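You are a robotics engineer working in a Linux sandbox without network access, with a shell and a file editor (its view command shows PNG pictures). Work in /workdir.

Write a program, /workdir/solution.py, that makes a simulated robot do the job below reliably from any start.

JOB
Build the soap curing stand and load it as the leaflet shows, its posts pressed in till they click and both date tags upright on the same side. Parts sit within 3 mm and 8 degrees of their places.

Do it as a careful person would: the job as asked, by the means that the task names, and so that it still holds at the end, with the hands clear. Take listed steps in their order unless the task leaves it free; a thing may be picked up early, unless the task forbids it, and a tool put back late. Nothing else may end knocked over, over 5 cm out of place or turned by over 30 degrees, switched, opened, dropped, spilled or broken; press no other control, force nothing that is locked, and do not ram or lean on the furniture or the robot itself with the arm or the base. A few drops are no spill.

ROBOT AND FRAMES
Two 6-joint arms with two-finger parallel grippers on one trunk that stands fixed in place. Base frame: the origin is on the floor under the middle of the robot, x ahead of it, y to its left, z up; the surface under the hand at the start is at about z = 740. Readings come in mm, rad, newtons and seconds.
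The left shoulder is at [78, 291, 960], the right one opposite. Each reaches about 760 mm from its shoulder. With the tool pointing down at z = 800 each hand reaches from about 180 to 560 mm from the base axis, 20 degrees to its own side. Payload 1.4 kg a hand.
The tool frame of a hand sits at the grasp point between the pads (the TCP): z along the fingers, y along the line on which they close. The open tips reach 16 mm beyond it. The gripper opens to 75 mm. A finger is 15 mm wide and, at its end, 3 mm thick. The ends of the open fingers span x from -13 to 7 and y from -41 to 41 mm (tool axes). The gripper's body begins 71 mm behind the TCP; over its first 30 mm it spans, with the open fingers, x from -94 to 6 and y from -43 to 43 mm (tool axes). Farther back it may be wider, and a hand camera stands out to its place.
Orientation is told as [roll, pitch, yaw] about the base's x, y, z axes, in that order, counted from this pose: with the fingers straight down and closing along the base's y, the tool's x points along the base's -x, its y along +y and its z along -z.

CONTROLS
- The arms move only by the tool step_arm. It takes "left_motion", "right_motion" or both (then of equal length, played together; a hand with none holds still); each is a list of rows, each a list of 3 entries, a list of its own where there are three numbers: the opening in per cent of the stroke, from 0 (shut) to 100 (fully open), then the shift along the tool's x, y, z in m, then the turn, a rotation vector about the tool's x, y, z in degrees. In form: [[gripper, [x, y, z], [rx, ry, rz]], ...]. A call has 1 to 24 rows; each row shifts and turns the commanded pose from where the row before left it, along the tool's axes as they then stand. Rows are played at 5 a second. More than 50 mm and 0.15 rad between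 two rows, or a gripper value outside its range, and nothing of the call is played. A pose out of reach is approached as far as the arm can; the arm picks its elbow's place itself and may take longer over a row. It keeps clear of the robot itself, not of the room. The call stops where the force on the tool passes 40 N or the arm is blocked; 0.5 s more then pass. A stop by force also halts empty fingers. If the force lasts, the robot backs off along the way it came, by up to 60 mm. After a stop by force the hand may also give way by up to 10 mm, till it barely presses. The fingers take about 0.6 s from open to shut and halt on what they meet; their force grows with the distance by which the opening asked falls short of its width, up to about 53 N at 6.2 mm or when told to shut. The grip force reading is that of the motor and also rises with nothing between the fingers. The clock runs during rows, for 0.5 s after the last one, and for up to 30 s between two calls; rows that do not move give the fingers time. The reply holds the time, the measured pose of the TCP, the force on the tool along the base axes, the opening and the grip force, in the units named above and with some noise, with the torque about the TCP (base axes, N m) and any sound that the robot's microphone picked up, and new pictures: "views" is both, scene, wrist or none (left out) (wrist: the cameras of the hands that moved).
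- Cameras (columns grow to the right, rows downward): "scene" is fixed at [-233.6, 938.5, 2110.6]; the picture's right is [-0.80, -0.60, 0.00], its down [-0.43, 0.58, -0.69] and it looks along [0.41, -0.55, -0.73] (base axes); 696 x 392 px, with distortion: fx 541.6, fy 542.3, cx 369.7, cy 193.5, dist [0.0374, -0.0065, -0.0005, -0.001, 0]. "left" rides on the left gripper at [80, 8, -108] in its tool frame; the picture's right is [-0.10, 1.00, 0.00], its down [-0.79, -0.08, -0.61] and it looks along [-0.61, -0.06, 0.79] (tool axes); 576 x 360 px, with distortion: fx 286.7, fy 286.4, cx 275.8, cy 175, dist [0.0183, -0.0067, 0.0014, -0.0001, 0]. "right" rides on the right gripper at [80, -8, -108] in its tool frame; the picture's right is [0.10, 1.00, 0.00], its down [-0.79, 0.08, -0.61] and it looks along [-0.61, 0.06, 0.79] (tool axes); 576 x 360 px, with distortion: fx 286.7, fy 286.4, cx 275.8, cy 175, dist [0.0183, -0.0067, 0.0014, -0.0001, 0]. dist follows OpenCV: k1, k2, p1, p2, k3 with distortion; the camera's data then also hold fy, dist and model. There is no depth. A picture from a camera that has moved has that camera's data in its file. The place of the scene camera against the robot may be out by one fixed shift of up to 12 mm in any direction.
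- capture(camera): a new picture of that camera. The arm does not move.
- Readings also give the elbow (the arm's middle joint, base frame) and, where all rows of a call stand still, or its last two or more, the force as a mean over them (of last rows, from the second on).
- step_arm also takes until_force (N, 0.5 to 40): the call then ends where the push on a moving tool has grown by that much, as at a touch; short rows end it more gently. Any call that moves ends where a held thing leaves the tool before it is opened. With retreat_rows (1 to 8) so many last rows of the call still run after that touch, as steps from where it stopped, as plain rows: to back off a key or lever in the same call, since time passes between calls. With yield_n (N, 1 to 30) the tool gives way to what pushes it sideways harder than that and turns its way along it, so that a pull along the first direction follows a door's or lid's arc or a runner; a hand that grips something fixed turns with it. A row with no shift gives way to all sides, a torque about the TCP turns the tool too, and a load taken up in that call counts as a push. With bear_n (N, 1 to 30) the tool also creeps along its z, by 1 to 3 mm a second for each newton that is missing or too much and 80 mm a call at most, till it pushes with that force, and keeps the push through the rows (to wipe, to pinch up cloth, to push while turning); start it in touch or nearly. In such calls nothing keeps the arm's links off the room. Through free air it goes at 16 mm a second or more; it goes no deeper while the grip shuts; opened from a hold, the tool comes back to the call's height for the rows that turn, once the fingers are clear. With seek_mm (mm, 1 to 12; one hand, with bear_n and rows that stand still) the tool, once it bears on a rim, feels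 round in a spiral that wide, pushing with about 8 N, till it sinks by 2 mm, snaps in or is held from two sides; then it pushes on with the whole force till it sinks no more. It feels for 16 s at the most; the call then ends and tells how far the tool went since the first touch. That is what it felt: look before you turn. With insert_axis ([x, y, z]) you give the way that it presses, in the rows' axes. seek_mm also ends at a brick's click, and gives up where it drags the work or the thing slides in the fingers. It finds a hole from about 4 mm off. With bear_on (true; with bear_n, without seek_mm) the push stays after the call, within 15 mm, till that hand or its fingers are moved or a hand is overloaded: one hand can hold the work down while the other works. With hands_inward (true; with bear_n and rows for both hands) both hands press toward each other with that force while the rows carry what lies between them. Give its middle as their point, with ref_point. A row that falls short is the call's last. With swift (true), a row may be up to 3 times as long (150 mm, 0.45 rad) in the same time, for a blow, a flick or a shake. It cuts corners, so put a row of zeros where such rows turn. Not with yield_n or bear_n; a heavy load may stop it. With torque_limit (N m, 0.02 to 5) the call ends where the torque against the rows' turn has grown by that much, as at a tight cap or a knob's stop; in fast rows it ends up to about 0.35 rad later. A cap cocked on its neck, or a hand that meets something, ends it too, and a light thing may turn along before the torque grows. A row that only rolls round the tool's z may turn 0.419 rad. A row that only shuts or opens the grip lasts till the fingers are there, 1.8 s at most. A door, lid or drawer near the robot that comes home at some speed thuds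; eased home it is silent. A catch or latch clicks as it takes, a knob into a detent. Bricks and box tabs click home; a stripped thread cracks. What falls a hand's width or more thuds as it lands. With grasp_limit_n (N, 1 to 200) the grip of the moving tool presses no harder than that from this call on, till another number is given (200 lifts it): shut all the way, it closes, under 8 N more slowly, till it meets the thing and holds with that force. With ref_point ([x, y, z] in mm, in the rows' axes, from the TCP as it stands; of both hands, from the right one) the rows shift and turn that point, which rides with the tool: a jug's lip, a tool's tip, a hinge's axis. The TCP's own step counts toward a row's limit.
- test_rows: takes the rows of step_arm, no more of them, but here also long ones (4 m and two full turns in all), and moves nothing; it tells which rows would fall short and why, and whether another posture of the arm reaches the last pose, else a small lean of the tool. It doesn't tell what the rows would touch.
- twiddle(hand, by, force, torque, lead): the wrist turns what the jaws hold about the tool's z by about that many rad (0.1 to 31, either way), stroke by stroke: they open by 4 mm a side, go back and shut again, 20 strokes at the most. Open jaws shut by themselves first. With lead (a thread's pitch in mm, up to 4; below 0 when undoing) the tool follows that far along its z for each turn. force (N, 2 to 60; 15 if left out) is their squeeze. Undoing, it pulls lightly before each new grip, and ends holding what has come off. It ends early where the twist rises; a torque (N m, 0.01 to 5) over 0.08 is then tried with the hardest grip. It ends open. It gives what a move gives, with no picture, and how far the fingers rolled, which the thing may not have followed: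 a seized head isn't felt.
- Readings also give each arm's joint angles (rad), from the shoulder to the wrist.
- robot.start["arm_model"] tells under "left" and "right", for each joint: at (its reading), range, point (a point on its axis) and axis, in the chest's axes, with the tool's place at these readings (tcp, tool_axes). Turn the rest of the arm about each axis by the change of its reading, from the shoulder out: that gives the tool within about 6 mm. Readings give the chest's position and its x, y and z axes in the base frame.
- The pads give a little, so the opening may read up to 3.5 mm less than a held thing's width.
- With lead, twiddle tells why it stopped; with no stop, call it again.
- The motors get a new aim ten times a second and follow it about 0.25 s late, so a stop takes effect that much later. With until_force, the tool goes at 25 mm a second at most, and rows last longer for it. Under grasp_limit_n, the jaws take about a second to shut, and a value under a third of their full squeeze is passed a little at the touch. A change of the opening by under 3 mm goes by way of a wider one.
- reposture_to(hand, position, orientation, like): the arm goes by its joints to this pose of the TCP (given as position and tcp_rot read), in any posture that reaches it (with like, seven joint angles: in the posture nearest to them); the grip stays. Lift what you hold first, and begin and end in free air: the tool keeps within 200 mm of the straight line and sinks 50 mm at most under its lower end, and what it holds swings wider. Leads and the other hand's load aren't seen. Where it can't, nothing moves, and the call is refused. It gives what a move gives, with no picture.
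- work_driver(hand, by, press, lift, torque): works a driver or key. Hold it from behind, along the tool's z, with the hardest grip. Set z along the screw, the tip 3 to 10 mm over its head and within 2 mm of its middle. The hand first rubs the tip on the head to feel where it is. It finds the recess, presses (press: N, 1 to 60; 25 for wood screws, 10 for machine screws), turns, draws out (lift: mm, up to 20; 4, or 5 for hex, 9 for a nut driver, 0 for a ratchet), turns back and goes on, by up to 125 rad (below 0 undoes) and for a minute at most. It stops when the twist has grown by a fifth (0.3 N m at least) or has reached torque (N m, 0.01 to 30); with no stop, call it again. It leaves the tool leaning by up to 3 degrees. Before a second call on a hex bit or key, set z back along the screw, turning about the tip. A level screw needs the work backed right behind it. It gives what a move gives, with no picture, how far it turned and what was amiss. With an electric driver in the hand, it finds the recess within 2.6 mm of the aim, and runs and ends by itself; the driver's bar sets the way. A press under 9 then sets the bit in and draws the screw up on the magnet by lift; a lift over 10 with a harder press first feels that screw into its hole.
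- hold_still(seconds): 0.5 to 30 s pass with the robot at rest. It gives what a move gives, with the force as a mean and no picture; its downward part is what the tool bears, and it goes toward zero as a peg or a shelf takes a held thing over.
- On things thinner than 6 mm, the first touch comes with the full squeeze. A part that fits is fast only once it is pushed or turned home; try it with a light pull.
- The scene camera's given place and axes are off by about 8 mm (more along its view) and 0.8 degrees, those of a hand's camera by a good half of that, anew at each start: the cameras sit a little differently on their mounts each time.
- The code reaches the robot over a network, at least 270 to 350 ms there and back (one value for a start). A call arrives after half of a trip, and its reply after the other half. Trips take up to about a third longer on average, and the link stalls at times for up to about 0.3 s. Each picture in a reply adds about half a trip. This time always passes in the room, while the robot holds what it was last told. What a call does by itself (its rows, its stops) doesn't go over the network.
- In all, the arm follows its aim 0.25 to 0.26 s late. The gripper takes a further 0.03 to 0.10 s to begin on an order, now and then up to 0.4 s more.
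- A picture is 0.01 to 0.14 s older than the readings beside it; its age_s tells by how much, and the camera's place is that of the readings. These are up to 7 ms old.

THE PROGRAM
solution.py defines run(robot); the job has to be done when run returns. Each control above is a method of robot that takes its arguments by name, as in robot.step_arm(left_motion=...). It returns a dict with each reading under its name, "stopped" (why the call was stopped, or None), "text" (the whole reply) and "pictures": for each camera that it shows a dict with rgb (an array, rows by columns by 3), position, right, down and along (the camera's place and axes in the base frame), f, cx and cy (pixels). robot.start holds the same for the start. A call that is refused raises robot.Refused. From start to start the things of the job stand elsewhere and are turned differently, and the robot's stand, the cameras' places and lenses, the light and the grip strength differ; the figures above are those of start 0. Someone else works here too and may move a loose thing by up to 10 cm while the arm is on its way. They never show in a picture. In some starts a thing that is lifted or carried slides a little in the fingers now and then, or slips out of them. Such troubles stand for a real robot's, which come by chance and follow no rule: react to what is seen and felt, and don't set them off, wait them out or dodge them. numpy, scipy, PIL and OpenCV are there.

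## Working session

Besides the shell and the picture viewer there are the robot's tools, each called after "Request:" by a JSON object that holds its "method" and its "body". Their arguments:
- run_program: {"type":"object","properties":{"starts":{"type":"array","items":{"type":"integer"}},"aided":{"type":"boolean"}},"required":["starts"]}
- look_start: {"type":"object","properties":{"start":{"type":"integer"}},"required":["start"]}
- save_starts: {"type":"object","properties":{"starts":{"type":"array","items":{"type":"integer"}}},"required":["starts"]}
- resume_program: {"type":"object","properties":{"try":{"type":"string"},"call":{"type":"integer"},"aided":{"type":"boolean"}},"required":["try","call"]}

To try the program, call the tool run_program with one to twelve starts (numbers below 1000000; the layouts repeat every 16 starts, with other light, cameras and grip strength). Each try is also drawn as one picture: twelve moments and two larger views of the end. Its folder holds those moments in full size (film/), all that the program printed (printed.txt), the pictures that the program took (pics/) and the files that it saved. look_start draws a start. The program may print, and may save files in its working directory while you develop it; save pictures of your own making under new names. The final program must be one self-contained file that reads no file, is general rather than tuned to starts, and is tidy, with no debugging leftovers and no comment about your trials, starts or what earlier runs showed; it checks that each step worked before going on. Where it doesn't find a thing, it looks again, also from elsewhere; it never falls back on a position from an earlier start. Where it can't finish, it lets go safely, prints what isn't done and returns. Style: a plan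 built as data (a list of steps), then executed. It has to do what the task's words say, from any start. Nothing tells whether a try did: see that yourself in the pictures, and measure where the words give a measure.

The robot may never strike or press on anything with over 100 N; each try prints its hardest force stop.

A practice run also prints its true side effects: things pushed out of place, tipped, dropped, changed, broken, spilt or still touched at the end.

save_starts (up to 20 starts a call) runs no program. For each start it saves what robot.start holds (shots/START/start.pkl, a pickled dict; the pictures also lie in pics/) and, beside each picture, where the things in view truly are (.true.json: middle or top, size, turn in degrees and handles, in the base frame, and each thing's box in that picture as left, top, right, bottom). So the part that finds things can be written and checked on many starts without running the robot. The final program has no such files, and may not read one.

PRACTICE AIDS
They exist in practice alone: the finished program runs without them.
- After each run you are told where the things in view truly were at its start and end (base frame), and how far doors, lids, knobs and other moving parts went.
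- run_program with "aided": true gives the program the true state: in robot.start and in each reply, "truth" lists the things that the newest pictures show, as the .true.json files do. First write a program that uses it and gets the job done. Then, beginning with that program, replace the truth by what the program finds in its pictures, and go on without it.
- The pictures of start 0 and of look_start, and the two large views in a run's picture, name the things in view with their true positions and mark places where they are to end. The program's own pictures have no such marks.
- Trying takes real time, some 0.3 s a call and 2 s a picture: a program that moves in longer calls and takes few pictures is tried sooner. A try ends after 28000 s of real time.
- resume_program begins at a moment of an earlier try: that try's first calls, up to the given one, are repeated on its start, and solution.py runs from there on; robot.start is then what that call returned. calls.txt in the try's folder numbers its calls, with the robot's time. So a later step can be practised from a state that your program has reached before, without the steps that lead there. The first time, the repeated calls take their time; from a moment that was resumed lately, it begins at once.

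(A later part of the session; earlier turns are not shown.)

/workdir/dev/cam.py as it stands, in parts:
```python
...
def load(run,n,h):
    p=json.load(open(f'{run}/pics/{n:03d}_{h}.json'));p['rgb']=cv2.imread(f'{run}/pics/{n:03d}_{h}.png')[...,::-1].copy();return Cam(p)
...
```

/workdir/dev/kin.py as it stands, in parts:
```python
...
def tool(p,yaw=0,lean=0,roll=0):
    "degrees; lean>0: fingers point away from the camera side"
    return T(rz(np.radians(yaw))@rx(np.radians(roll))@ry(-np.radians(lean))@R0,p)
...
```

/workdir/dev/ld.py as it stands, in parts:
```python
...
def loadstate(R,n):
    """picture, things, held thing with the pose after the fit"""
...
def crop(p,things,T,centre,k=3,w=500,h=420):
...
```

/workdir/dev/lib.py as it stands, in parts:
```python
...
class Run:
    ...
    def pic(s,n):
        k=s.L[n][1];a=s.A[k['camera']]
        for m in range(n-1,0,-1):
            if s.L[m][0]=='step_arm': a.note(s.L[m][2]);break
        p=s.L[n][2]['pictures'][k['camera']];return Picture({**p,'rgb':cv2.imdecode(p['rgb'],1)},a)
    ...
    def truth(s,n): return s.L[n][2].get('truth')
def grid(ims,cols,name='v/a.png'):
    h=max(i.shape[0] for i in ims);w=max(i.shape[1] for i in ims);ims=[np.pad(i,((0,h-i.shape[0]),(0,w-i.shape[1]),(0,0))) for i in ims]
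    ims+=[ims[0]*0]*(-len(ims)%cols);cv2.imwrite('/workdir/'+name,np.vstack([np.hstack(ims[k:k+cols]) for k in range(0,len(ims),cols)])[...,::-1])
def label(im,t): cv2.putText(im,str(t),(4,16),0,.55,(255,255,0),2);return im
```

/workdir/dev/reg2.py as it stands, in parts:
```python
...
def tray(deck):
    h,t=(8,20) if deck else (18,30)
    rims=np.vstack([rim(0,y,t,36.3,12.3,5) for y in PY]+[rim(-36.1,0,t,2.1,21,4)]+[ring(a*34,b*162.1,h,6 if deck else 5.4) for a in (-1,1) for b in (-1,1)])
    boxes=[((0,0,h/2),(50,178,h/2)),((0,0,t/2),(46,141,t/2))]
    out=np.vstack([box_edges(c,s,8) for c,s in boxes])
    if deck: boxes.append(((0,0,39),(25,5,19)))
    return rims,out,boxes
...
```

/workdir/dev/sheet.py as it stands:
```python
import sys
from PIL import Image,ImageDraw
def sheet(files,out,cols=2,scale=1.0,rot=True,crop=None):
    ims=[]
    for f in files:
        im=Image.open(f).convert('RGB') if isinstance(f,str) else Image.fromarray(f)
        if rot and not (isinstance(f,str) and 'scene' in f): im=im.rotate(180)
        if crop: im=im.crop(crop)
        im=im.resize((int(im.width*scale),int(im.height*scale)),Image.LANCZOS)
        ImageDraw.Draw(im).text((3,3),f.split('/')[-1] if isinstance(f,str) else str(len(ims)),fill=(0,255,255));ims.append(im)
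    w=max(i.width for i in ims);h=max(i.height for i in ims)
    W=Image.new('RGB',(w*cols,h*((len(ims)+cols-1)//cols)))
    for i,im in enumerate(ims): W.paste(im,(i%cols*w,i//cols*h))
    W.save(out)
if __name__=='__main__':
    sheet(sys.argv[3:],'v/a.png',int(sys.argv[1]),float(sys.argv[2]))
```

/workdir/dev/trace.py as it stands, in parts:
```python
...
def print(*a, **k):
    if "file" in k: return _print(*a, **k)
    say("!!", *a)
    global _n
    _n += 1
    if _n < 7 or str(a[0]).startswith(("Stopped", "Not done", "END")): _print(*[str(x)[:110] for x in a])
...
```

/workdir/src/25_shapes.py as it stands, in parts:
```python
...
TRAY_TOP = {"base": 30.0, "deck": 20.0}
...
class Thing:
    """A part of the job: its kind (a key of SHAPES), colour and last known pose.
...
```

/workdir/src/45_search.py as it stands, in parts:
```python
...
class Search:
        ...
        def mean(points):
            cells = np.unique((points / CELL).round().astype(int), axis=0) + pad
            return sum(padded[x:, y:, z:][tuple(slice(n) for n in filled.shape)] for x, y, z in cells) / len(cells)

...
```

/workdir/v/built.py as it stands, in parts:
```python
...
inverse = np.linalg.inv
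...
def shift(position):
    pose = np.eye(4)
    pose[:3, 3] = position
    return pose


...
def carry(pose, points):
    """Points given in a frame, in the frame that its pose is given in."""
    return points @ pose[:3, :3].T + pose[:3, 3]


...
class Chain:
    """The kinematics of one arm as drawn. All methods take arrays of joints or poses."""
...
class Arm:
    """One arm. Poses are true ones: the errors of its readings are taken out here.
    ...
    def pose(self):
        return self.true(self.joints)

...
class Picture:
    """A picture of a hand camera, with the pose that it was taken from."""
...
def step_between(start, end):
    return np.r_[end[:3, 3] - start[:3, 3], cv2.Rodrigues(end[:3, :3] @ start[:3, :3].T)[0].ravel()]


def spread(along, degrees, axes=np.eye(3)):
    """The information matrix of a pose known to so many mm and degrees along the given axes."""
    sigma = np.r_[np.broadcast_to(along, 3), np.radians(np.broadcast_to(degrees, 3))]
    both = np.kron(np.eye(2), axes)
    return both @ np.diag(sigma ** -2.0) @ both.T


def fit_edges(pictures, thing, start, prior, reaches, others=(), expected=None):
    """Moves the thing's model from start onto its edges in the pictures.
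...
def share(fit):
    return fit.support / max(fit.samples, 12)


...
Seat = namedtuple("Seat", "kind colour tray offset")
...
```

```bash
cd /workdir/dev; cat lib.py | head -81; cat ld.py; cat ih3.py | head -50
```

```text
import sys,pickle,glob,time,os;sys.path.insert(0,'/workdir/dev')
exec(compile(''.join(open(f).read() for f in sorted(glob.glob('/workdir/src/*.py'))),'/workdir/v/built.py','exec'))
open('/workdir/v/built.py','w').write(''.join(open(f).read() for f in sorted(glob.glob('/workdir/src/*.py'))))
np.set_printoptions(precision=2,suppress=True,linewidth=190)
from sheet import sheet
def arms_of(st):
    class R: start=st
    return {h:Arm(R,h,k) for h,k in (('left',1),('right',-1))}
def overlay(p,things,k=2,im=None,others=()):
    if im is None: im=cv2.resize(p.rgb,None,fx=k,fy=k,interpolation=cv2.INTER_CUBIC)
    for t in things:
        pts=visible_edges(p,t,t.pose,others)[0]
        for u in p.project(pts): cv2.circle(im,tuple(int(v) for v in np.round((u+.5)*k-.5)),1 if k>2 else 0,(0,255,255),-1)
    return im
def handline(p,im,k=2):
    m=cv2.resize(p.hand,None,fx=k,fy=k);cs,_=cv2.findContours(m,cv2.RETR_LIST,cv2.CHAIN_APPROX_NONE);cv2.drawContours(im,cs,-1,(255,0,255),1);return im
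def unpack(r):
    r['pictures']={h:{**p,'rgb':cv2.imdecode(p['rgb'],1)} for h,p in r['pictures'].items()};return r
def readlog(d):
    f=open(d+'/log.pkl','rb');st=unpack(pickle.load(f));L=[]
    while True:
        try: n,k,r=pickle.load(f)
        except Exception: return st,L
        L.append((n,k,unpack(r)))
def survey_of(s):
    d='/workdir/runs/007_start%d'%s;st,L=readlog(d);A=arms_of(st);E,T=pickle.load(open(d+'/cal.pkl','rb'))
    A['right'].error,A['left'].error=E;P=[]
    for n,k,r in L:
        if n=='capture': P.append(Picture(r['pictures'][k['camera']],A[k['camera']]))
        else:
            for a in A.values(): a.note(r)
    return A,P,[Thing('base','brown',T[0]),Thing('deck','wood',T[1])],st
sys.path.insert(0,'/workdir')
def truth_things(s):
    from tr import things
    os.chdir('/workdir');out=[]
    for t in things(s%16):
        n=t['name'].split()
        if n[-1]=='soap':
            M=level(t['centre'],t['yaw']-90)
            if t['tilt']==90: M=M@turn(X,90)
            x=Thing('soap',n[1],M);x.tilt=t['tilt'];out.append(x)
        if n[-1]=='tag': x=Thing('tag',n[0],level(t['centre'],0));x.tilt=0;out.append(x)
    b=[x for x in out if x.colour=='orange'][0].position+(188,260,0)
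    for y in (229,281,333,385): x=Thing('post','wood',level((b[0]-188,b[1]+y,802),0));x.tilt=0;out.append(x)
    return out,b
def detail(p,t,pose=None,others=(),k=5,size=300):
    pose=t.pose if pose is None else pose
    pts,nr,kd=visible_edges(p,t,pose,others);c=p.project(pose[:3,3]);o=c-size/2/k
    im=cv2.warpAffine(p.rgb,np.array([[k,0,-o[0]*k],[0,k,-o[1]*k]],float),(size,size),flags=cv2.INTER_CUBIC)
    if len(pts):
        ac=unit((nr@p.pose[:3,:3])[:,:2]);px=p.project(pts);off,cl=match_edges(p,t,px,ac,kd,2)
        for u,a,f,w in zip(px,ac,off,cl):
            g=w*np.exp(-.5*(f/.6)**2);cv2.circle(im,tuple(np.round((u-o)*k).astype(int).tolist()),1,(0,255,255) if g>.5 else (255,0,0) if w<.5 else (255,255,0),-1)
    return im
class Run:
    def __init__(s,d):
        s.d=d='/workdir/runs/'+d;f=open(d+'/log.pkl','rb');s.st=unpack(pickle.load(f));s.L=[None];s.S=[]
        while True:
            try: s.L.append(pickle.load(f))
            except Exception: break
        f=open(d+'/state.pkl','rb')
        while True:
            try: s.S.append(pickle.load(f))
            except Exception: break
        s.A=arms_of(s.st);s.A['right'].error,s.A['left'].error=s.S[-1][2]
    def pic(s,n):
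        k=s.L[n][1];a=s.A[k['camera']]
        for m in range(n-1,0,-1):
            if s.L[m][0]=='step_arm': a.note(s.L[m][2]);break
        p=s.L[n][2]['pictures'][k['camera']];return Picture({**p,'rgb':cv2.imdecode(p['rgb'],1)},a)
    def snap(s,n,tag=''):
        c=[x for x in s.S if x[0]<=n and x[1].startswith(tag)];x=[y for y in c if y[0]==c[-1][0]][0]
        T=[]
        for k,c,M,seat in x[3]: T.append(Thing(k,c,M));T[-1].seat=seat and Seat(*seat)
        tab=Table.__new__(Table);tab.__dict__.update(x[5] or {});return T,dict(x[4]),tab
    def truth(s,n): return s.L[n][2].get('truth')
def grid(ims,cols,name='v/a.png'):
    h=max(i.shape[0] for i in ims);w=max(i.shape[1] for i in ims);ims=[np.pad(i,((0,h-i.shape[0]),(0,w-i.shape[1]),(0,0))) for i in ims]
    ims+=[ims[0]*0]*(-len(ims)%cols);cv2.imwrite('/workdir/'+name,np.vstack([np.hstack(ims[k:k+cols]) for k in range(0,len(ims),cols)])[...,::-1])
def label(im,t): cv2.putText(im,str(t),(4,16),0,.55,(255,255,0),2);return im
from lib import *
def loadstate(R,n):
    """picture, things, held thing with the pose after the fit"""
    p=R.pic(n);c=[x for x in R.S if x[0]==n and x[1] in('tray','load')] or [x for x in R.S if x[0]>=n][:1]
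    x=c[-1];T=[]
    for k,col,M,seat in x[3]: T.append(Thing(k,col,M));T[-1].seat=seat and Seat(*seat)
    hold=dict(x[4]).get(p.arm.name);t=None
    if hold is not None:
        M=p.tool@hold;mv=[y for y in R.S if y[0]<=n and y[1]=='load'][-1]
        t=min(T,key=lambda t:norm(t.position-M[:3,3])) if x[1]=='tray' else None
        if t: t.pose=M
    return p,T,t
def crop(p,things,T,centre,k=3,w=500,h=420):
    c=p.project(centre);o=c-np.array([w,h])/2/k
    im=cv2.warpAffine(p.rgb,np.array([[k,0,-o[0]*k],[0,k,-o[1]*k]],float),(w,h),flags=cv2.INTER_CUBIC)
    im=(255*(im/255.)**float(os.environ.get('G',0.7))).astype(np.uint8)
    for t in things:
        pts,nr,kd=visible_edges(p,t,t.pose,[u for u in T if u is not t])
        if len(pts):
            ac=unit((nr@p.pose[:3,:3])[:,:2]);px=p.project(pts);off,cl=match_edges(p,t,px,ac,kd,2)
            for u,f,wt in zip(px,off,cl):
                g=wt*np.exp(-.5*(f/.6)**2);cv2.circle(im,tuple(np.round((u-o)*k).astype(int).tolist()),1,(0,255,255) if g>.5 else (255,0,0) if wt<.5 else (255,255,0),-1)
    return im
if __name__=='__main__':
    R=Run(sys.argv[1]);ims=[]
    for n in map(int,sys.argv[2:]):
        p,T,t=loadstate(R,n);c=t.position if t else carry(p.tool,20*Z)
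        ims.append(label(crop(p,([t] if t else [])+[u for u in T if u.kind in TRAY_TOP and os.environ.get('T')],T,c,float(os.environ.get('K',2.5))),n))
        if t:
            u=min([u for u in R.truth(n) if t.kind in u['name']],key=lambda u:norm(np.array(u['centre'])-t.position),default=None)
            b=[v for v in R.truth(n) if 'base' in v['name']]
            print(n,t.position,'tilt %.0f'%np.degrees(np.arccos(abs(t.pose[2,2]))),'true',u and (u['centre'],u['tilt'],u['yaw']),'base',b and (b[0]['centre'],b[0]['yaw']))
    grid(ims,int(os.environ.get('C',3)))
from lib import *
import lib
cv2.setNumThreads(1)
from ld import crop
from ih2 import arm_of,tilt
E_=lambda k,d:float(os.environ.get(k,d))
CR,FREE,T1,T2,PEN,SW,EV,FW=E_('CR',0),E_('FREE',1),E_('T1',.8),E_('T2',.55),E_('PEN',10),E_('SW',.15),E_('EV',0),E_('FW',40)
src=open('/workdir/src/30_picture.py').read()
src=src.replace('(thing.gripped and thing.kind == "soap")','(thing.gripped and thing.kind == "soap" and (CR>0 or thing.colour=="charcoal"))').replace("    if thing.gripped:\n","    if thing.gripped and (FREE or thing.colour=='charcoal'):\n")
exec(src)
def new(p,kind,colour,anchor,near,first):
    t=Thing(kind,colour,None,True);tool=p.tool
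    prior,reaches=spread((2,.5,2),(1,2,1),tool[:3,:3]),(8,6,4,3,2,2)
    def worth(f):
        t.pose=f.pose;d,a=apart(tool@anchor,f.pose)
        ev=1.6*f.support-0.6*f.samples if EV==0 else 130*f.support/(f.samples+10)
        return ev+FW*(filling([p],t,near) if kind!='deck' else 0)-min(PEN,max(0,2*d+a-4))-0.25*d-SW*a
    fits=[fit_edges([p],t,tool@anchor,prior,reaches,near)]
    stages=(((0,6,12,18,-6),(0,9,-9,18,-18),(0,)),((-10,0,10,20),range(-48,49,12),(-24,-12,0,12,24)))
    for drops,swings,sides in stages:
        if share(max(fits,key=worth))>(T1 if len(fits)==1 else T2): break
        side=unit(np.cross(tool[:3,1],Z))
        fits+=[fit_edges([p],t,shift(s*side-d*Z)@tool@turn(Y,w)@anchor,prior,reaches,near) for d,w,s in itertools.product(drops,swings,sides)]
    f=max(fits,key=worth)
    if max(apart(tool@anchor,f.pose))>3:
        f=fit_edges([p],t,f.pose,prior,reaches[2:],near);anchor=inverse(tool)@f.pose
    return f,anchor,fits[0],worth(f)-worth(fits[0]),len(fits)
if __name__=='__main__':
    ims=[];tot=np.zeros(5);t0=time.time();G=[]
    for d in sys.argv[1:] or '017_start4 017_start9 014_start15 016_start0 016_start11 017_start3 014_start1 014_start12 016_start6 016_start7'.split():
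        for e in pickle.load(open('/workdir/v/ih_%s.pkl'%d,'rb')):
            if os.environ.get('KIND','soap')!=e['kind']: continue
            a=arm_of(e);anchor=e['hold']
            for k,s in enumerate(e['steps']):
                a.width=s['width'];p=Picture({**s['shot'],'rgb':cv2.imdecode(s['shot']['rgb'],1)},a);near=[Thing(*x) for x in s['near']]
                before=p.tool@anchor;f,anchor,f0,gain,nf=new(p,e['kind'],e['colour'],anchor,near,k==0);u=s['truth']
                old=p.tool@(s['after'] if s['after'] is not None else anchor);ch=step_between(before,f.pose)*[1,1,1,57.3,57.3,57.3]
                if u:
                    c=np.array(u['centre'],float)-(29*Z if e['kind']=='deck' else Z if e['kind']=='post' else 0)
                    en,eo=[(norm(M[:3,3]-c),abs(tilt(M)-u['tilt']) if u['tilt']<60 else 0) for M in (f.pose,old)]
                    bad=en[0]>6 or en[1]>3.2;obad=eo[0]>6 or eo[1]>3.2;gross=en[0]>9.5 or en[1]>6.5;tot+=(1,bad,obad,gross,eo[0]>9.5 or eo[1]>6.5)
                    if gross: G.append('%s#%d%s %.0f/%.0f'%(d[2]+d[9:],s['n'],e['colour'][:2],*en))
                else: en=eo=(-1,-1);bad=obad=gross=False
                if os.environ.get('V') and (bad or max(abs(ch))>5 or os.environ.get('ALL')):
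                    print('BAD' if bad else '   ',d[2:],s['n'],k,e['colour'][:4],e['kind'],'new %.0f/%.0f old %.0f/%.0f'%(en+eo),'s%.2f n%d s0 %.2f gain %.0f nf%d'%(share(f),f.samples,share(f0),gain,nf),ch.round())
                if (bad or max(abs(ch))>5 and not u or os.environ.get('ALL')) and len(ims)<16:
                    t=Thing(e['kind'],e['colour'],f.pose,True);ims.append(label(crop(p,[t],near,carry(p.tool,np.array([18,0,10.])),1.6,330,360),'%s %d'%(d[2:],s['n'])))
    print({k:os.environ[k] for k in 'CR FREE T1 T2 PEN SW EV FW'.split() if k in os.environ},'n, bad new/old, gross new/old',tot,'%.0fs'%(time.time()-t0),G)
    if ims: grid(ims,4,os.environ.get('OUT','v/a.png'))
```

```bash
cd /workdir/dev; K=3 C=4 timeout 200 python ld.py 020_start31 582 584 587 590 595 599 626 634; python - <<'E'
from lib import *
R=Run('020_start31')
for n in (576,582,584,587,590,595,597,599,603,605,615,626,628,631,634,641):
    print(n,[(u['centre'],u['tilt'],u['yaw']) for u in R.truth(n) if 'orange' in u['name']])
E
```

```text
582 [ 500.54 -227.39  934.51] tilt 5 true ([502.0, -228.0, 932.0], 5, 89.0) base ([536.0, -222.0, 761.0], -90.0)
584 [ 496.38 -222.62  926.6 ] tilt 4 true ([498.0, -224.0, 924.0], 4, 90.0) base ([536.0, -222.0, 761.0], -90.0)
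587 [ 497.93 -217.84  896.47] tilt 5 true ([499.0, -221.0, 898.0], 4, 90.0) base ([536.0, -222.0, 761.0], -90.0)
590 [ 497.97 -222.88  931.83] tilt 5 true ([499.0, -224.0, 933.0], 4, 90.0) base ([536.0, -222.0, 761.0], -90.0)
595 [ 498.34 -222.84  882.13] tilt 5 true ([500.0, -225.0, 885.0], 5, 90.0) base ([536.0, -222.0, 761.0], -90.0)
599 [ 498.82 -215.81  873.87] tilt 6 true ([500.0, -221.0, 880.0], 17, 90.0) base ([536.0, -222.0, 761.0], -90.0)
626 [ 500.15 -234.02  943.08] tilt 0 true ([501.0, -229.0, 934.0], 1, 90.0) base ([536.0, -222.0, 761.0], -90.0)
634 [ 497.45 -221.78  892.18] tilt 1 true ([498.0, -216.0, 886.0], 2, 89.0) base ([536.0, -222.0, 761.0], -90.0)
576 [([348.0, -482.0, 766.0], 0, -90.0)]
582 [([502.0, -228.0, 932.0], 5, 89.0)]
584 [([498.0, -224.0, 924.0], 4, 90.0)]
587 [([499.0, -221.0, 898.0], 4, 90.0)]
590 [([499.0, -224.0, 933.0], 4, 90.0)]
595 [([500.0, -225.0, 885.0], 5, 90.0)]
597 [([500.0, -224.0, 884.0], 8, 90.0)]
599 [([500.0, -221.0, 880.0], 17, 90.0)]
603 [([499.0, -220.0, 879.0], 19, 89.0)]
605 [([499.0, -220.0, 879.0], 19, 89.0)]
615 [([499.0, -220.0, 879.0], 19, 89.0)]
626 [([501.0, -229.0, 934.0], 1, 90.0)]
628 [([496.0, -216.0, 917.0], 1, 89.0)]
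631 [([497.0, -215.0, 891.0], 1, 89.0)]
634 [([498.0, -216.0, 886.0], 2, 89.0)]
641 [([499.0, -219.0, 882.0], 14, 90.0)]
```

View /workdir/v/a.png

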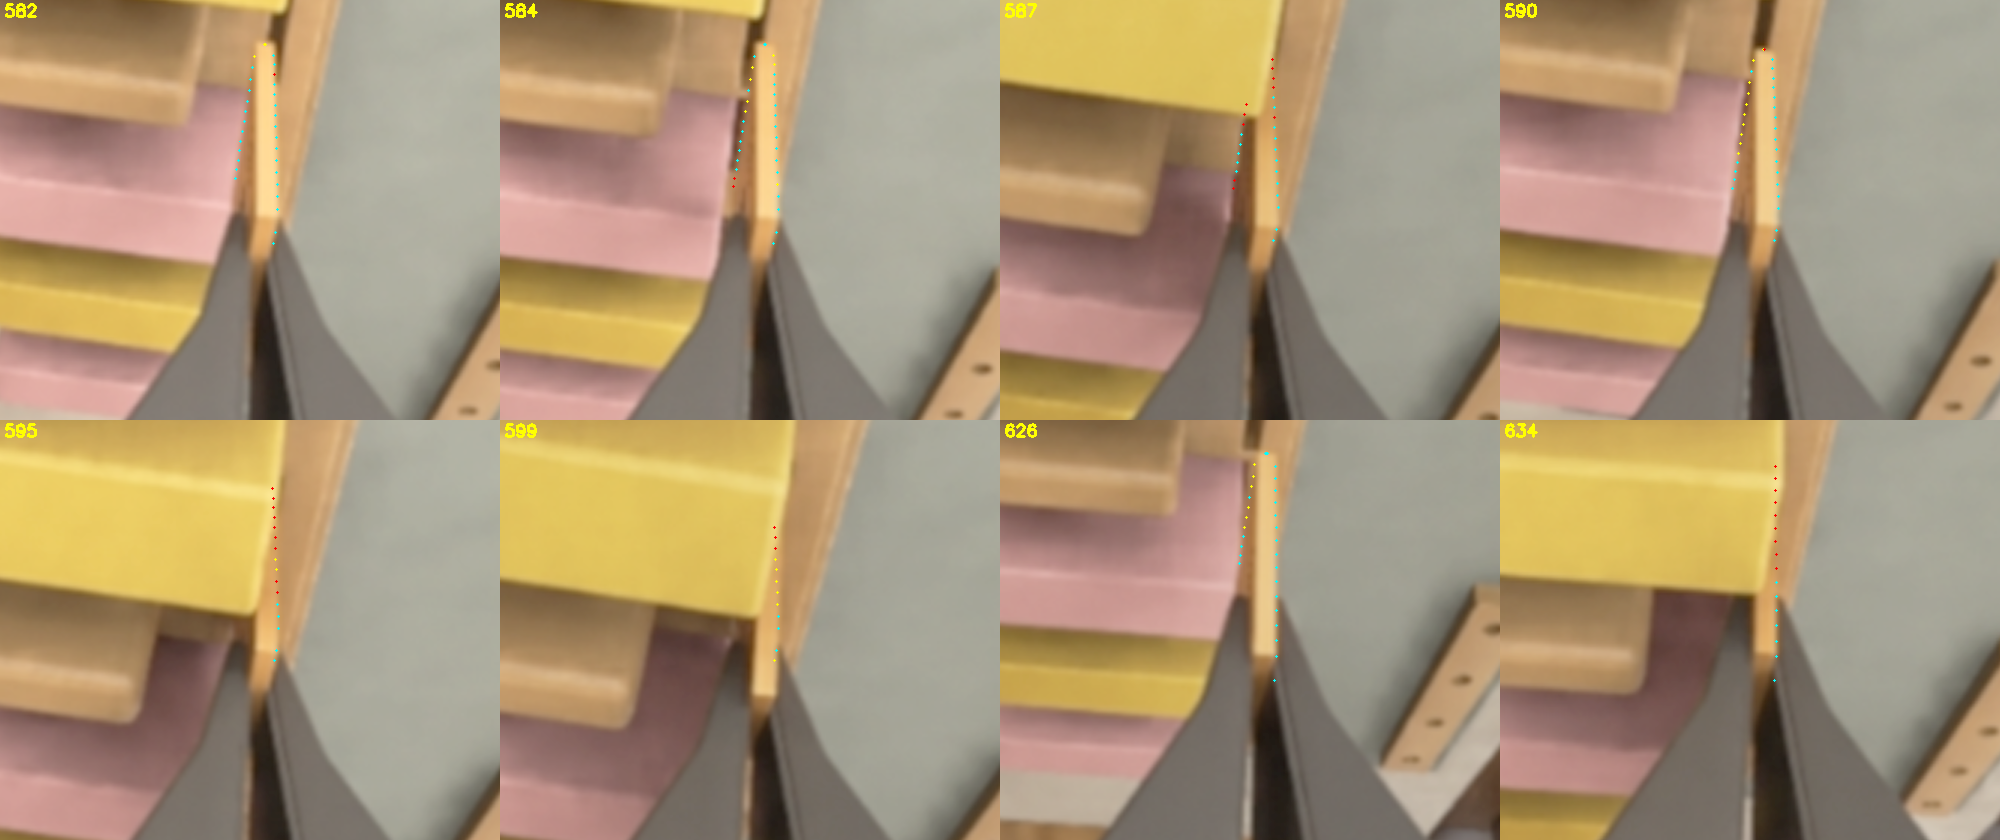

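```bash
cd /workdir/dev; cat > u1.py <<'E'
from lib import *
from ld import crop,loadstate
R=Run(sys.argv[1]);ims=[]
for n in map(int,sys.argv[2:]):
    p,T,t=loadstate(R,n);tray=[u for u in T if u.kind==('deck' if t.colour=='orange' else 'base')][0]
    others=[u for u in T if u is not tray]
    for dy in (-3,0,3):
        f=fit_edges([p],tray,shift(dy*Y)@tray.pose,spread((3,3,2.5),0.6),(8,6,4,3,2,2),others)
        print(n,dy,step_between(tray.pose,f.pose)*[1,1,1,57,57,57],'%.2f %d'%(share(f),f.samples),np.sqrt(np.diag(inverse(f.information+spread((3,3,2.5),0.6))))[:3])
    tray.pose=f.pose
    ims.append(label(crop(p,[tray],T,carry(p.pose,100*Z),1.6,920,576),n))
grid(ims,2)
E
timeout 200 python u1.py 020_start31 582 584 590 595
```

```text
582 -3 [-0.61  0.52  1.16 -0.09  0.   -0.14] 0.76 49 [0.25 0.82 1.07]
582 0 [-0.63  0.81  0.91 -0.01 -0.02 -0.11] 0.76 48 [0.26 0.81 1.11]
582 3 [-0.6   3.    0.85  0.01 -0.02 -0.11] 0.76 40 [0.26 3.   1.22]
584 -3 [-0.56  0.83  1.66 -0.03  0.05 -0.15] 0.73 47 [0.26 1.23 1.27]
584 0 [-0.57  1.52  1.12 -0.02  0.02 -0.13] 0.76 47 [0.26 0.89 1.2 ]
584 3 [-0.56  2.33  0.88  0.02 -0.02 -0.12] 0.73 43 [0.27 1.52 1.35]
590 -3 [-0.41 -1.87  1.14  0.01  0.   -0.33] 0.75 45 [0.27 1.39 1.17]
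590 0 [-0.4  -0.94  0.73  0.02 -0.03 -0.31] 0.70 45 [0.29 1.44 1.24]
590 3 [-0.4   2.99  0.95  0.01  0.01 -0.23] 0.71 41 [0.28 2.99 1.22]
595 -3 [-0.36 -1.74 -0.09  0.    0.02 -0.14] 0.54 29 [0.34 1.66 0.97]
595 0 [-0.42 -0.6  -0.66  0.01 -0.03 -0.14] 0.59 29 [0.31 1.5  0.92]
595 3 [-0.42  3.   -0.75  0.03  0.01 -0.12] 0.59 24 [0.34 3.   0.94]
```

View /workdir/v/a.png

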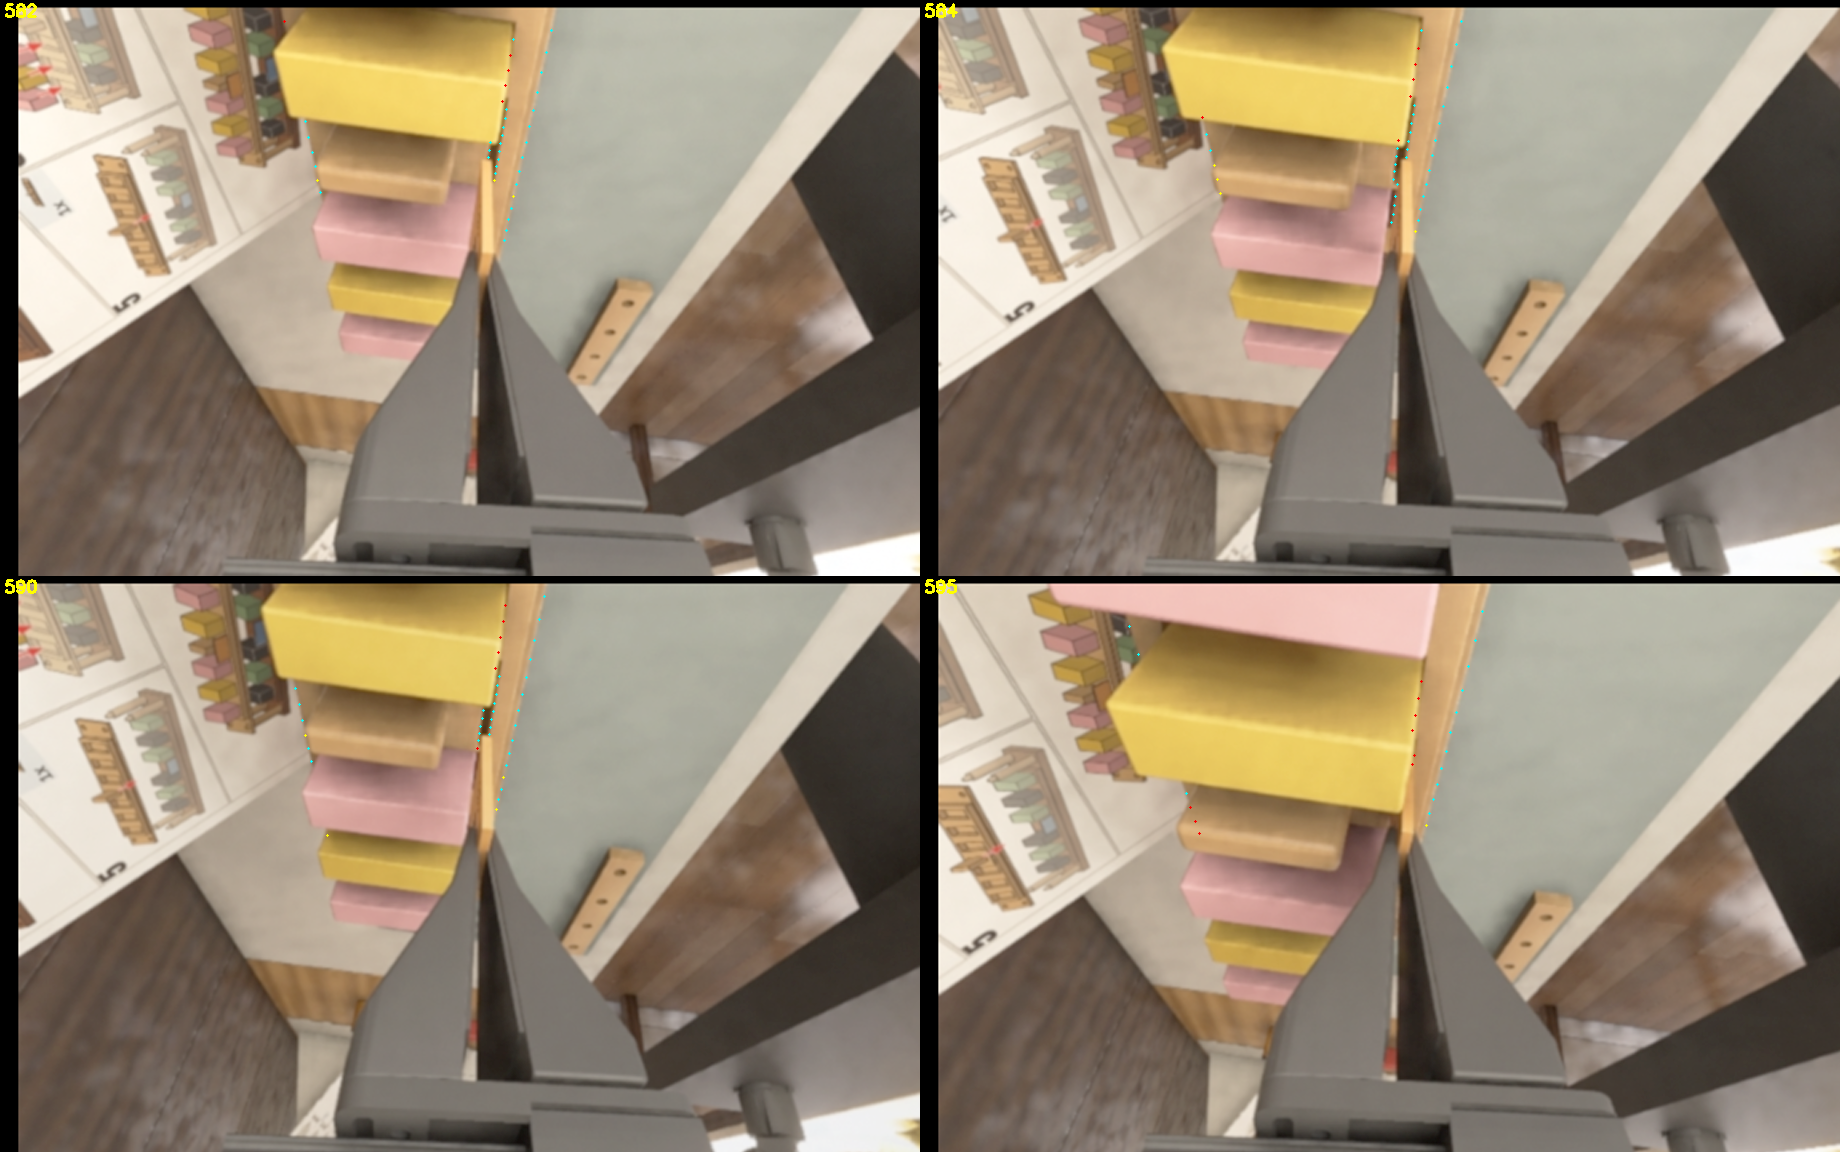

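```bash
cd /workdir/dev; cat > u2.py <<'E'
from lib import *
out=[]
for d in sorted(glob.glob('/workdir/runs/*/state.pkl')):
    d=d.split('/')[-2]
    if d<'014' or not os.path.exists('/workdir/runs/%s/log.pkl'%d): continue
    try: R=Run(d)
    except Exception as e: print(d,e);continue
    txt=open('/workdir/runs/%s/log.txt'%d).read().split('\n')
    moves=[l for l in txt if l.startswith('MOVE')];ms=[x for x in R.S if x[1]=='move']
    for i,(l,x) in enumerate(zip(moves,ms)):
        if ' tag ' not in l or 'SEAT' not in l or ' w2 ' in l: continue
        end=ms[i+1][0] if i+1<len(ms) else 1e9
        loads=[y for y in R.S if y[1]=='load' and x[0]<y[0]<=end]
        if not loads or not R.truth(loads[0][0]): continue
        col=l.split()[1];steps=[]
        for y in loads[:6]:
            n=y[0];k=R.L[n][1];p=R.pic(n);tr=R.truth(n)
            steps.append(dict(n=n,shot=R.L[n][2]['pictures'][k['camera']],width=p.width,things=y[3],truth=tr,hold=dict(y[4]).get(k['camera'])))
        a=R.A[k['camera']]
        out.append(dict(run=d,line=l,colour=col,arm=a.name,error=a.error,mount=a.mount,steps=steps));print(d,l[:90],len(steps))
pickle.dump(out,open('/workdir/v/tags.pkl','wb'))
E
timeout 550 python u2.py; sed -n 1,16p ih2.py
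```

```text
014_start1 MOVE blue tag [ 395.2 -373.6  767.2] right w40 lean 37>37 askew 0 cost 2.3 SEAT [548.4 -22 2
014_start12 MOVE blue tag [ 395.3 -524.6  766.7] right w40 lean 18>18 askew 0 cost 2.1 SEAT [ 548.1 -1 5
014_start5 MOVE blue tag [ 348.  -474.7  765.8] right w40 lean 18>18 askew 0 cost 2.2 SEAT [ 499.3 -1 3
017_start3 MOVE blue tag [ 345.  -422.4  767.6] right w3 lean 29>29 askew 0 cost 1.4 SEAT [571.6 -81. 2
017_start3 MOVE orange tag [ 345.3 -332.5  767.3] right w3 lean 40>40 askew 0 cost 2.9 SEAT [571.6 -8 1
017_start3 MOVE orange tag [412.9 -85.5 765.2] right w3 lean 41>40 askew 0 cost 2.5 SEAT [571.6 -81.4 6
017_start4 MOVE blue tag [ 396.2 -473.6  767.1] right w3 lean 25>25 askew 0 cost 1.0 SEAT [ 547.6 -12 6
017_start4 MOVE orange tag [ 396.2 -382.7  766.4] right w3 lean 19>20 askew 0 cost 1.7 SEAT [ 545.3 - 2
017_start9 MOVE blue tag [ 395.5 -422.9  767.2] right w3 lean 29>29 askew 0 cost 1.1 SEAT [547.4 -71. 2
017_start9 MOVE orange tag [ 395.6 -333.2  767.7] right w3 lean 29>29 askew 0 cost 2.0 SEAT [546.6 -7 2
019_start7 MOVE blue tag [ 293.4 -479.1  768.5] right w3 lean 14>14 askew 0 cost 0.1 SEAT [ 447.9 -12 3
020_start17 MOVE blue tag [ 395.2 -373.7  767.1] right w3 lean 29>29 askew 0 cost 1.5 SEAT [547.4 -22. 3
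020_start17 MOVE orange tag [ 395.5 -283.1  767.9] right w3 lean 29>29 askew 0 cost 2.1 SEAT [545.9 -2 3
020_start19 MOVE blue tag [ 344.5 -422.6  768.5] right w3 lean 24>25 askew 0 cost 1.9 SEAT [584.3 -78. 4
020_start26 MOVE blue tag [ 401.7 -372.4  783.2] right w3 lean 24>25 askew 0 cost 0.9 SEAT [548.1 -22. 3
020_start26 MOVE orange tag [ 396.4 -283.2  766.4] right w3 lean 35>35 askew 0 cost 2.0 SEAT [548.1 -2 1
020_start31 MOVE blue tag [ 347.1 -575.3  769.2] right w3 lean 15>14 askew 0 cost 0.8 SEAT [ 499.  -22 3
020_start31 MOVE orange tag [ 348.  -484.4  767.6] right w3 lean 14>14 askew 0 cost 1.0 SEAT [ 498.2 - 6
020_start31 MOVE orange tag [ 498.2 -214.1  881.1] right w3 lean 2>19 askew 0 cost 2.1 SEAT [ 499.  -2 6
020_start31 MOVE orange tag [ 384.8 -190.5  775.8] right w3 lean 17>14 askew 0 cost 0.8 SEAT [ 498.2 - 6
from lib import *
cv2.setNumThreads(1)
from ld import crop
def arm_of(e):
    st=dict(e['start']);st['pictures']={h:{**q,'rgb':np.zeros((4,4,3),np.uint8)} for h,q in st['pictures'].items()}
    a=arms_of(st)[e['arm']];a.error=e['error'];return a
def tilt(M): return np.degrees(np.arccos(min(1,abs(M[2,2]))))
def evidence(fit): return 1.6*fit.support-0.6*fit.samples
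PEN=float(os.environ.get('PEN',10))
def new(p,kind,colour,anchor,near,first):
    t=Thing(kind,colour,None,kind!='soap' or colour=='charcoal');tool=p.tool
    prior,reaches=spread((2,.5,2),(1,2,1),tool[:3,:3]),(8,6,4,3,2,2)
    def worth(f):
        t.pose=f.pose;d,a=apart(tool@anchor,f.pose)
        return evidence(f)+40*(filling([p],t,near) if kind!='deck' else 0)-min(PEN,max(0,2*d+a-4))-0.25*d-0.15*a
    fits=[fit_edges([p],t,tool@anchor,prior,reaches,near)]
```

```bash
cd /workdir/dev; cat > u3.py <<'E'
from lib import *
from ld import crop
cv2.setNumThreads(1)
E=pickle.load(open('/workdir/v/tags.pkl','rb'))
def mkarm(e):
    a=Arm.__new__(Arm);a.name=e['arm'];a.side=-1 if a.name=='right' else 1;a.chain=Chain(a.side);a.error=e['error'];a.mount=e['mount'];return a
def setup(e,s):
    a=mkarm(e);a.width=s['width'];p=Picture({**s['shot'],'rgb':cv2.imdecode(s['shot']['rgb'],1)},a);T=[]
    for k,c,M,seat in s['things']: T.append(Thing(k,c,M));T[-1].seat=seat and Seat(*seat)
    tray=[u for u in T if u.kind==('deck' if e['colour']=='orange' else 'base')][0]
    tag=[u for u in T if u.kind=='tag' and u.colour==e['colour']][0];tag.pose=p.tool@s['hold']
    return p,T,tray,tag
def true_rel(e,s,tray):
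    u=[u for u in s['truth'] if e['colour'] in u['name']];b=[u for u in s['truth'] if ('deck' if e['colour']=='orange' else 'base') in u['name']]
    if not u or not b: return None
    c=np.array(b[0]['centre'],float)-(29 if e['colour']=='orange' else 15)*Z
    return (np.array(u[0]['centre'])-c)@tray.pose[:3,:3]
def by_soaps(p,T,tray,seen,zs=2):
    step=seen@inverse(tray.pose);o=[]
    for soap in [u for u in T if u.kind=='soap' and u.seat and u.seat.tray==tray.kind]:
        f=fit_edges([p],soap,step@soap.pose,spread((3,3,zs),1),(8,6,4,3,2),[u for u in T if u is not soap])
        if share(f)>.5 and f.samples>20: o.append(carry(inverse(seen),f.pose[:3,3])-soap.seat.offset)
    return np.array(o)
if __name__=='__main__':
  for e in E:
    if 'w40' in e['line']: continue
    print(e['run'],e['line'][5:75])
    for s in e['steps'][:3]:
        p,T,tray,tag=setup(e,s);tr=true_rel(e,s,tray)
        if tr is None: continue
        f=fit_edges([p],tray,tray.pose,spread((3,3,2.5),0.6),(8,6,4,3,2,2),[u for u in T if u is not tray]);seen=f.pose
        o=by_soaps(p,T,tray,seen);anchor=p.tool@e['steps'][0]['hold']
        g=fit_edges([p],Thing('tag',e['colour'],None,True),anchor,spread((2,.5,2),(1,2,1),p.tool[:3,:3]),(8,6,4,3,2,2),[u for u in T if u is not tag and (u.seat or u.kind in TRAY_TOP)])
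        rel=lambda M,S:carry(inverse(S),M[:3,3])-tr
        m=o.mean(0) if len(o) else np.zeros(3)
        print('  #%d h%.0f'%(s['n'],tr[2]-(28 if e['colour']=='orange' else 38)),'anchor-known',rel(anchor,tray.pose).round(1),'anchor-seen',rel(anchor,seen).round(1),'fit-seen',rel(g.pose,seen).round(1),'n%d'%g.samples,'soaps',m.round(1),len(o),'sd %.1f'%(o[:,1].std() if len(o) else 0),'=> y %.1f %.1f'%(rel(anchor,seen)[1]-m[1],rel(g.pose,seen)[1]-m[1]))
E
timeout 550 python u3.py
```

```text
017_start3 blue tag [ 345.  -422.4  767.6] right w3 lean 29>29 askew 0 cost 1.4 S
  #458 h28 anchor-known [ 0.  -2.3  0. ] anchor-seen [-0.2 -1.7 -0.6] fit-seen [-0.  -0.8 -1.2] n31 soaps [-0.7 -0.  -0.2] 3 sd 0.3 => y -1.7 -0.8
  #466 h-0 anchor-known [-1.  -0.3  0.4] anchor-seen [-0.4 -0.1  0.8] fit-seen [-0.5 -0.2  0.8] n7 soaps [-0.4  0.4  0.5] 3 sd 0.8 => y -0.5 -0.6
017_start3 orange tag [ 345.3 -332.5  767.3] right w3 lean 40>40 askew 0 cost 2.9
  #791 h44 anchor-known [-4.2  0.5 -2.7] anchor-seen [-0.8  0.3 -3.2] fit-seen [-0.1  0.7 -2.2] n37 soaps [-1.4  0.4 -1.5] 4 sd 0.7 => y -0.1 0.3
017_start3 orange tag [412.9 -85.5 765.2] right w3 lean 41>40 askew 0 cost 2.5 SE
  #817 h46 anchor-known [-4.5 -9.1 -7.6] anchor-seen [-1.1 -9.5 -6.9] fit-seen [ -1.7 -10.2  -7.6] n30 soaps [-0.9 -0.1 -0.2] 4 sd 0.5 => y -9.4 -10.1
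  #823 h34 anchor-known [ -4.1 -10.8 -21.4] anchor-seen [ -3.5 -10.9 -21.5] fit-seen [ -3.6 -10.9 -21.6] n6 soaps [-1.7  2.9 -2. ] 2 sd 1.7 => y -13.8 -13.8
  #829 h32 anchor-known [ -3.  -14.2 -21.3] anchor-seen [ -3.4 -14.2 -21.2] fit-seen [ -3.5 -14.2 -21.4] n5 soaps [-1.   1.7 -0.5] 3 sd 1.5 => y -16.0 -16.0
017_start4 blue tag [ 396.2 -473.6  767.1] right w3 lean 25>25 askew 0 cost 1.0 S
  #365 h29 anchor-known [ 0.9  3.5 -0.4] anchor-seen [ 0.8  5.  -0.2] fit-seen [0.4 4.4 0.2] n26 soaps [-0.2  2.6  1.7] 4 sd 1.0 => y 2.4 1.8
  #371 h12 anchor-known [ 1.8  0.6 -0.2] anchor-seen [ 0.6  0.7 -0.4] fit-seen [ 0.3  0.2 -0. ] n11 soaps [ 0.1 -0.2  0.3] 4 sd 0.6 => y 0.9 0.4
  #373 h15 anchor-known [2.2 1.2 0.6] anchor-seen [ 0.7  1.3 -0.6] fit-seen [ 0.4  0.8 -0.2] n12 soaps [0.1 0.1 0.4] 4 sd 0.8 => y 1.2 0.7
017_start4 orange tag [ 396.2 -382.7  766.4] right w3 lean 19>20 askew 0 cost 1.7
  #719 h28 anchor-known [-1.7  4.   3.5] anchor-seen [-0.3  2.8  3.1] fit-seen [-0.4  0.9  2. ] n37 soaps [1.2 0.4 0.5] 3 sd 0.4 => y 2.4 0.5
  #725 h2 anchor-known [-1.7  4.4  3.1] anchor-seen [-0.7  3.1  2.9] fit-seen [-0.7  2.7  2.6] n16 soaps [0.7 0.5 0.4] 4 sd 0.3 => y 2.6 2.2
017_start9 blue tag [ 395.5 -422.9  767.2] right w3 lean 29>29 askew 0 cost 1.1 S
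  #221 h29 anchor-known [1.8 5.  0. ] anchor-seen [1.2 5.2 0. ] fit-seen [ 0.8  4.1 -0.5] n30 soaps [-0.7  1.5  1.1] 3 sd 0.2 => y 3.6 2.5
  #226 h0 anchor-known [1.4 4.  0.2] anchor-seen [-0.   4.2  0.4] fit-seen [-0.   4.2  0.4] n0 soaps [-0.2  1.   0.6] 3 sd 0.4 => y 3.2 3.2
017_start9 orange tag [ 395.6 -333.2  767.7] right w3 lean 29>29 askew 0 cost 2.0
  #467 h29 anchor-known [ 3.   2.5 -0.8] anchor-seen [ 1.4  1.9 -2.2] fit-seen [ 1.1  1.9 -1.6] n37 soaps [ 0.7  0.5 -0. ] 3 sd 0.7 => y 1.3 1.4
  #473 h0 anchor-known [ 3.2  2.1 -0.4] anchor-seen [ 1.5  2.2 -0.2] fit-seen [ 1.4  2.2 -0. ] n12 soaps [0.9 0.8 0.7] 3 sd 0.5 => y 1.4 1.4
019_start7 blue tag [ 293.4 -479.1  768.5] right w3 lean 14>14 askew 0 cost 0.1 S
  #64 h57 anchor-known [1.8 0.1 0.5] anchor-seen [ 1.4 -0.3 -0.1] fit-seen [1.3 0.1 0.4] n19 soaps [0. 0. 0.] 0 sd 0.0 => y -0.3 0.1
  #67 h27 anchor-known [ 0.9  2.  -0.2] anchor-seen [ 1.2  0.4 -0.1] fit-seen [0.9 0.7 0.3] n20 soaps [0. 0. 0.] 0 sd 0.0 => y 0.4 0.7
  #74 h0 anchor-known [0.8 1.6 0. ] anchor-seen [1.  0.2 0.6] fit-seen [0.8 0.1 0.6] n6 soaps [0. 0. 0.] 0 sd 0.0 => y 0.2 0.1
020_start17 blue tag [ 395.2 -373.7  767.1] right w3 lean 29>29 askew 0 cost 1.5 S
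  #787 h59 anchor-known [0.6 1.7 0.8] anchor-seen [1.2 0.6 1.1] fit-seen [ 1.  -0.6 -0. ] n37 soaps [0.5 0.1 0.7] 4 sd 0.7 => y 0.5 -0.7
  #791 h26 anchor-known [-0.2  2.8  1. ] anchor-seen [0.6 1.9 1. ] fit-seen [0.3 1.6 0.9] n27 soaps [-0.3  0.5  0.4] 3 sd 0.4 => y 1.4 1.1
  #796 h0 anchor-known [0.6 2.5 0.5] anchor-seen [0.9 2.5 1.1] fit-seen [0.6 2.2 1. ] n12 soaps [-0.6 -0.2 -0.4] 3 sd 0.7 => y 2.7 2.4
020_start17 orange tag [ 395.5 -283.1  767.9] right w3 lean 29>29 askew 0 cost 2.1
  #1014 h65 anchor-known [-0.9 -2.9 -0.2] anchor-seen [ 0.8 -1.2  0.9] fit-seen [ 0.5 -1.1  1.3] n35 soaps [0.7 0.1 0.4] 4 sd 0.7 => y -1.2 -1.1
  #1017 h25 anchor-known [ 0.6 -0.6  1.5] anchor-seen [-0.2 -0.7  0.8] fit-seen [-0.5 -0.6  1.2] n35 soaps [0.5 0.2 0.5] 4 sd 0.4 => y -0.9 -0.7
  #1024 h4 anchor-known [ 0.8 -1.1  0.3] anchor-seen [-0.2 -0.8  0.4] fit-seen [-0.3 -0.9  0.4] n14 soaps [ 0.7 -0.4 -0.1] 3 sd 0.3 => y -0.4 -0.5
020_start19 blue tag [ 344.5 -422.6  768.5] right w3 lean 24>25 askew 0 cost 1.9 S
  #229 h63 anchor-known [-0.8 -0.8  0.8] anchor-seen [-1.6  0.9  0.5] fit-seen [-1.3  0.9  1. ] n37 soaps [-0.4 -0.6  0.5] 3 sd 0.6 => y 1.5 1.5
  #232 h27 anchor-known [-0.4 -0.3  1.2] anchor-seen [-0.8  0.5 -0.2] fit-seen [-0.5  0.7  0.2] n33 soaps [-0.7 -0.1  0.5] 2 sd 0.5 => y 0.6 0.8
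  #236 h11 anchor-known [-1.2  0.3  0.2] anchor-seen [-1.6  0.3  0.1] fit-seen [-1.2  0.3  0.7] n26 soaps [ 0.  -0.6  0.7] 1 sd 0.0 => y 0.9 0.8
020_start26 blue tag [ 401.7 -372.4  783.2] right w3 lean 24>25 askew 0 cost 0.9 S
  #177 h60 anchor-known [0.5 2.9 1.9] anchor-seen [0.8 1.  2.6] fit-seen [ 0.7 -0.7  1. ] n38 soaps [0.5 0.1 0.3] 4 sd 0.6 => y 0.9 -0.8
  #180 h27 anchor-known [0.7 2.6 2. ] anchor-seen [0.7 1.1 2.5] fit-seen [0.5 0.7 2.3] n30 soaps [ 0.3 -0.2  0.1] 3 sd 0.6 => y 1.3 0.9
  #185 h2 anchor-known [0.9 1.8 1.4] anchor-seen [0.5 1.6 2.3] fit-seen [0.3 1.3 2.1] n14 soaps [ 0.2 -0.1 -0.2] 3 sd 0.2 => y 1.7 1.4
020_start26 orange tag [ 396.4 -283.2  766.4] right w3 lean 35>35 askew 0 cost 2.0
  #435 h57 anchor-known [7.3 4.  4.7] anchor-seen [2. 4. 5.] fit-seen [1.9 3.  3.7] n42 soaps [0.2 2.9 3.5] 3 sd 0.2 => y 1.1 0.1
020_start31 blue tag [ 347.1 -575.3  769.2] right w3 lean 15>14 askew 0 cost 0.8 S
  #257 h62 anchor-known [0.2 1.3 1. ] anchor-seen [ 0.2  0.3 -0.1] fit-seen [-0.1  0.1  0.4] n31 soaps [ 0.2 -0.2  0.1] 4 sd 0.2 => y 0.5 0.4
  #260 h25 anchor-known [0.4 1.8 1.6] anchor-seen [-0.2  2.1  1.5] fit-seen [-0.4  1.6  1.6] n23 soaps [-0.1  1.8  1.1] 3 sd 0.3 => y 0.3 -0.2
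  #265 h0 anchor-known [0.7 1.7 0.5] anchor-seen [0.2 1.9 1.1] fit-seen [0.1 1.9 1.2] n1 soaps [-0.6  1.6  0.9] 2 sd 0.3 => y 0.3 0.3
020_start31 orange tag [ 348.  -484.4  767.6] right w3 lean 14>14 askew 0 cost 1.0
  #582 h58 anchor-known [-0.3  2.6  3.9] anchor-seen [0.3 1.7 3. ] fit-seen [ 0.1 -0.7  1.6] n33 soaps [0.4 0.1 0.6] 4 sd 0.5 => y 1.7 -0.8
  #584 h50 anchor-known [-0.6  3.5  4.1] anchor-seen [-0.   1.9  3. ] fit-seen [-0.2 -0.6  1.5] n34 soaps [0.4 0.4 0.7] 4 sd 0.9 => y 1.4 -1.1
  #587 h24 anchor-known [0.1 3.  4.2] anchor-seen [0.4 4.6 3.3] fit-seen [0.4 4.2 3.1] n26 soaps [0.4 1.7 1. ] 4 sd 0.8 => y 2.9 2.5
020_start31 orange tag [ 498.2 -214.1  881.1] right w3 lean 2>19 askew 0 cost 2.1 
  #626 h60 anchor-known [-1.4  5.9 -0.7] anchor-seen [ 0.2  4.7 -1.6] fit-seen [-0.2  3.3 -2. ] n28 soaps [-0.4  0.6  0.4] 4 sd 0.2 => y 4.1 2.6
  #628 h43 anchor-known [-0.6  5.3  0.1] anchor-seen [ 0.4  4.4 -1.6] fit-seen [-0.1  3.  -1.9] n28 soaps [-0.6  1.   0.3] 4 sd 0.7 => y 3.5 2.1
  #631 h17 anchor-known [-0.5  4.9 -0. ] anchor-seen [ 0.8  6.1 -0.7] fit-seen [ 0.5  5.6 -0.6] n19 soaps [-0.5  2.   1.4] 3 sd 0.5 => y 4.0 3.6
020_start31 orange tag [ 384.8 -190.5  775.8] right w3 lean 17>14 askew 0 cost 0.8
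  #709 h47 anchor-known [-1.3  5.9 13.2] anchor-seen [-1.4  5.3 12. ] fit-seen [-1.7  6.2 10.8] n31 soaps [ 0.1 -0.   0.3] 2 sd 1.0 => y 5.4 6.2
  #712 h19 anchor-known [-1.2  5.7 13.2] anchor-seen [-1.2  4.4 14. ] fit-seen [-1.5  4.4 13.4] n31 soaps [-0.2 -1.6  1.7] 3 sd 1.2 => y 6.0 6.1
  #715 h11 anchor-known [-1.   6.6  9.4] anchor-seen [-0.9  6.2  9.3] fit-seen [-1.3  6.   8.7] n30 soaps [-0.2 -0.6 -0.3] 3 sd 0.6 => y 6.8 6.5
```

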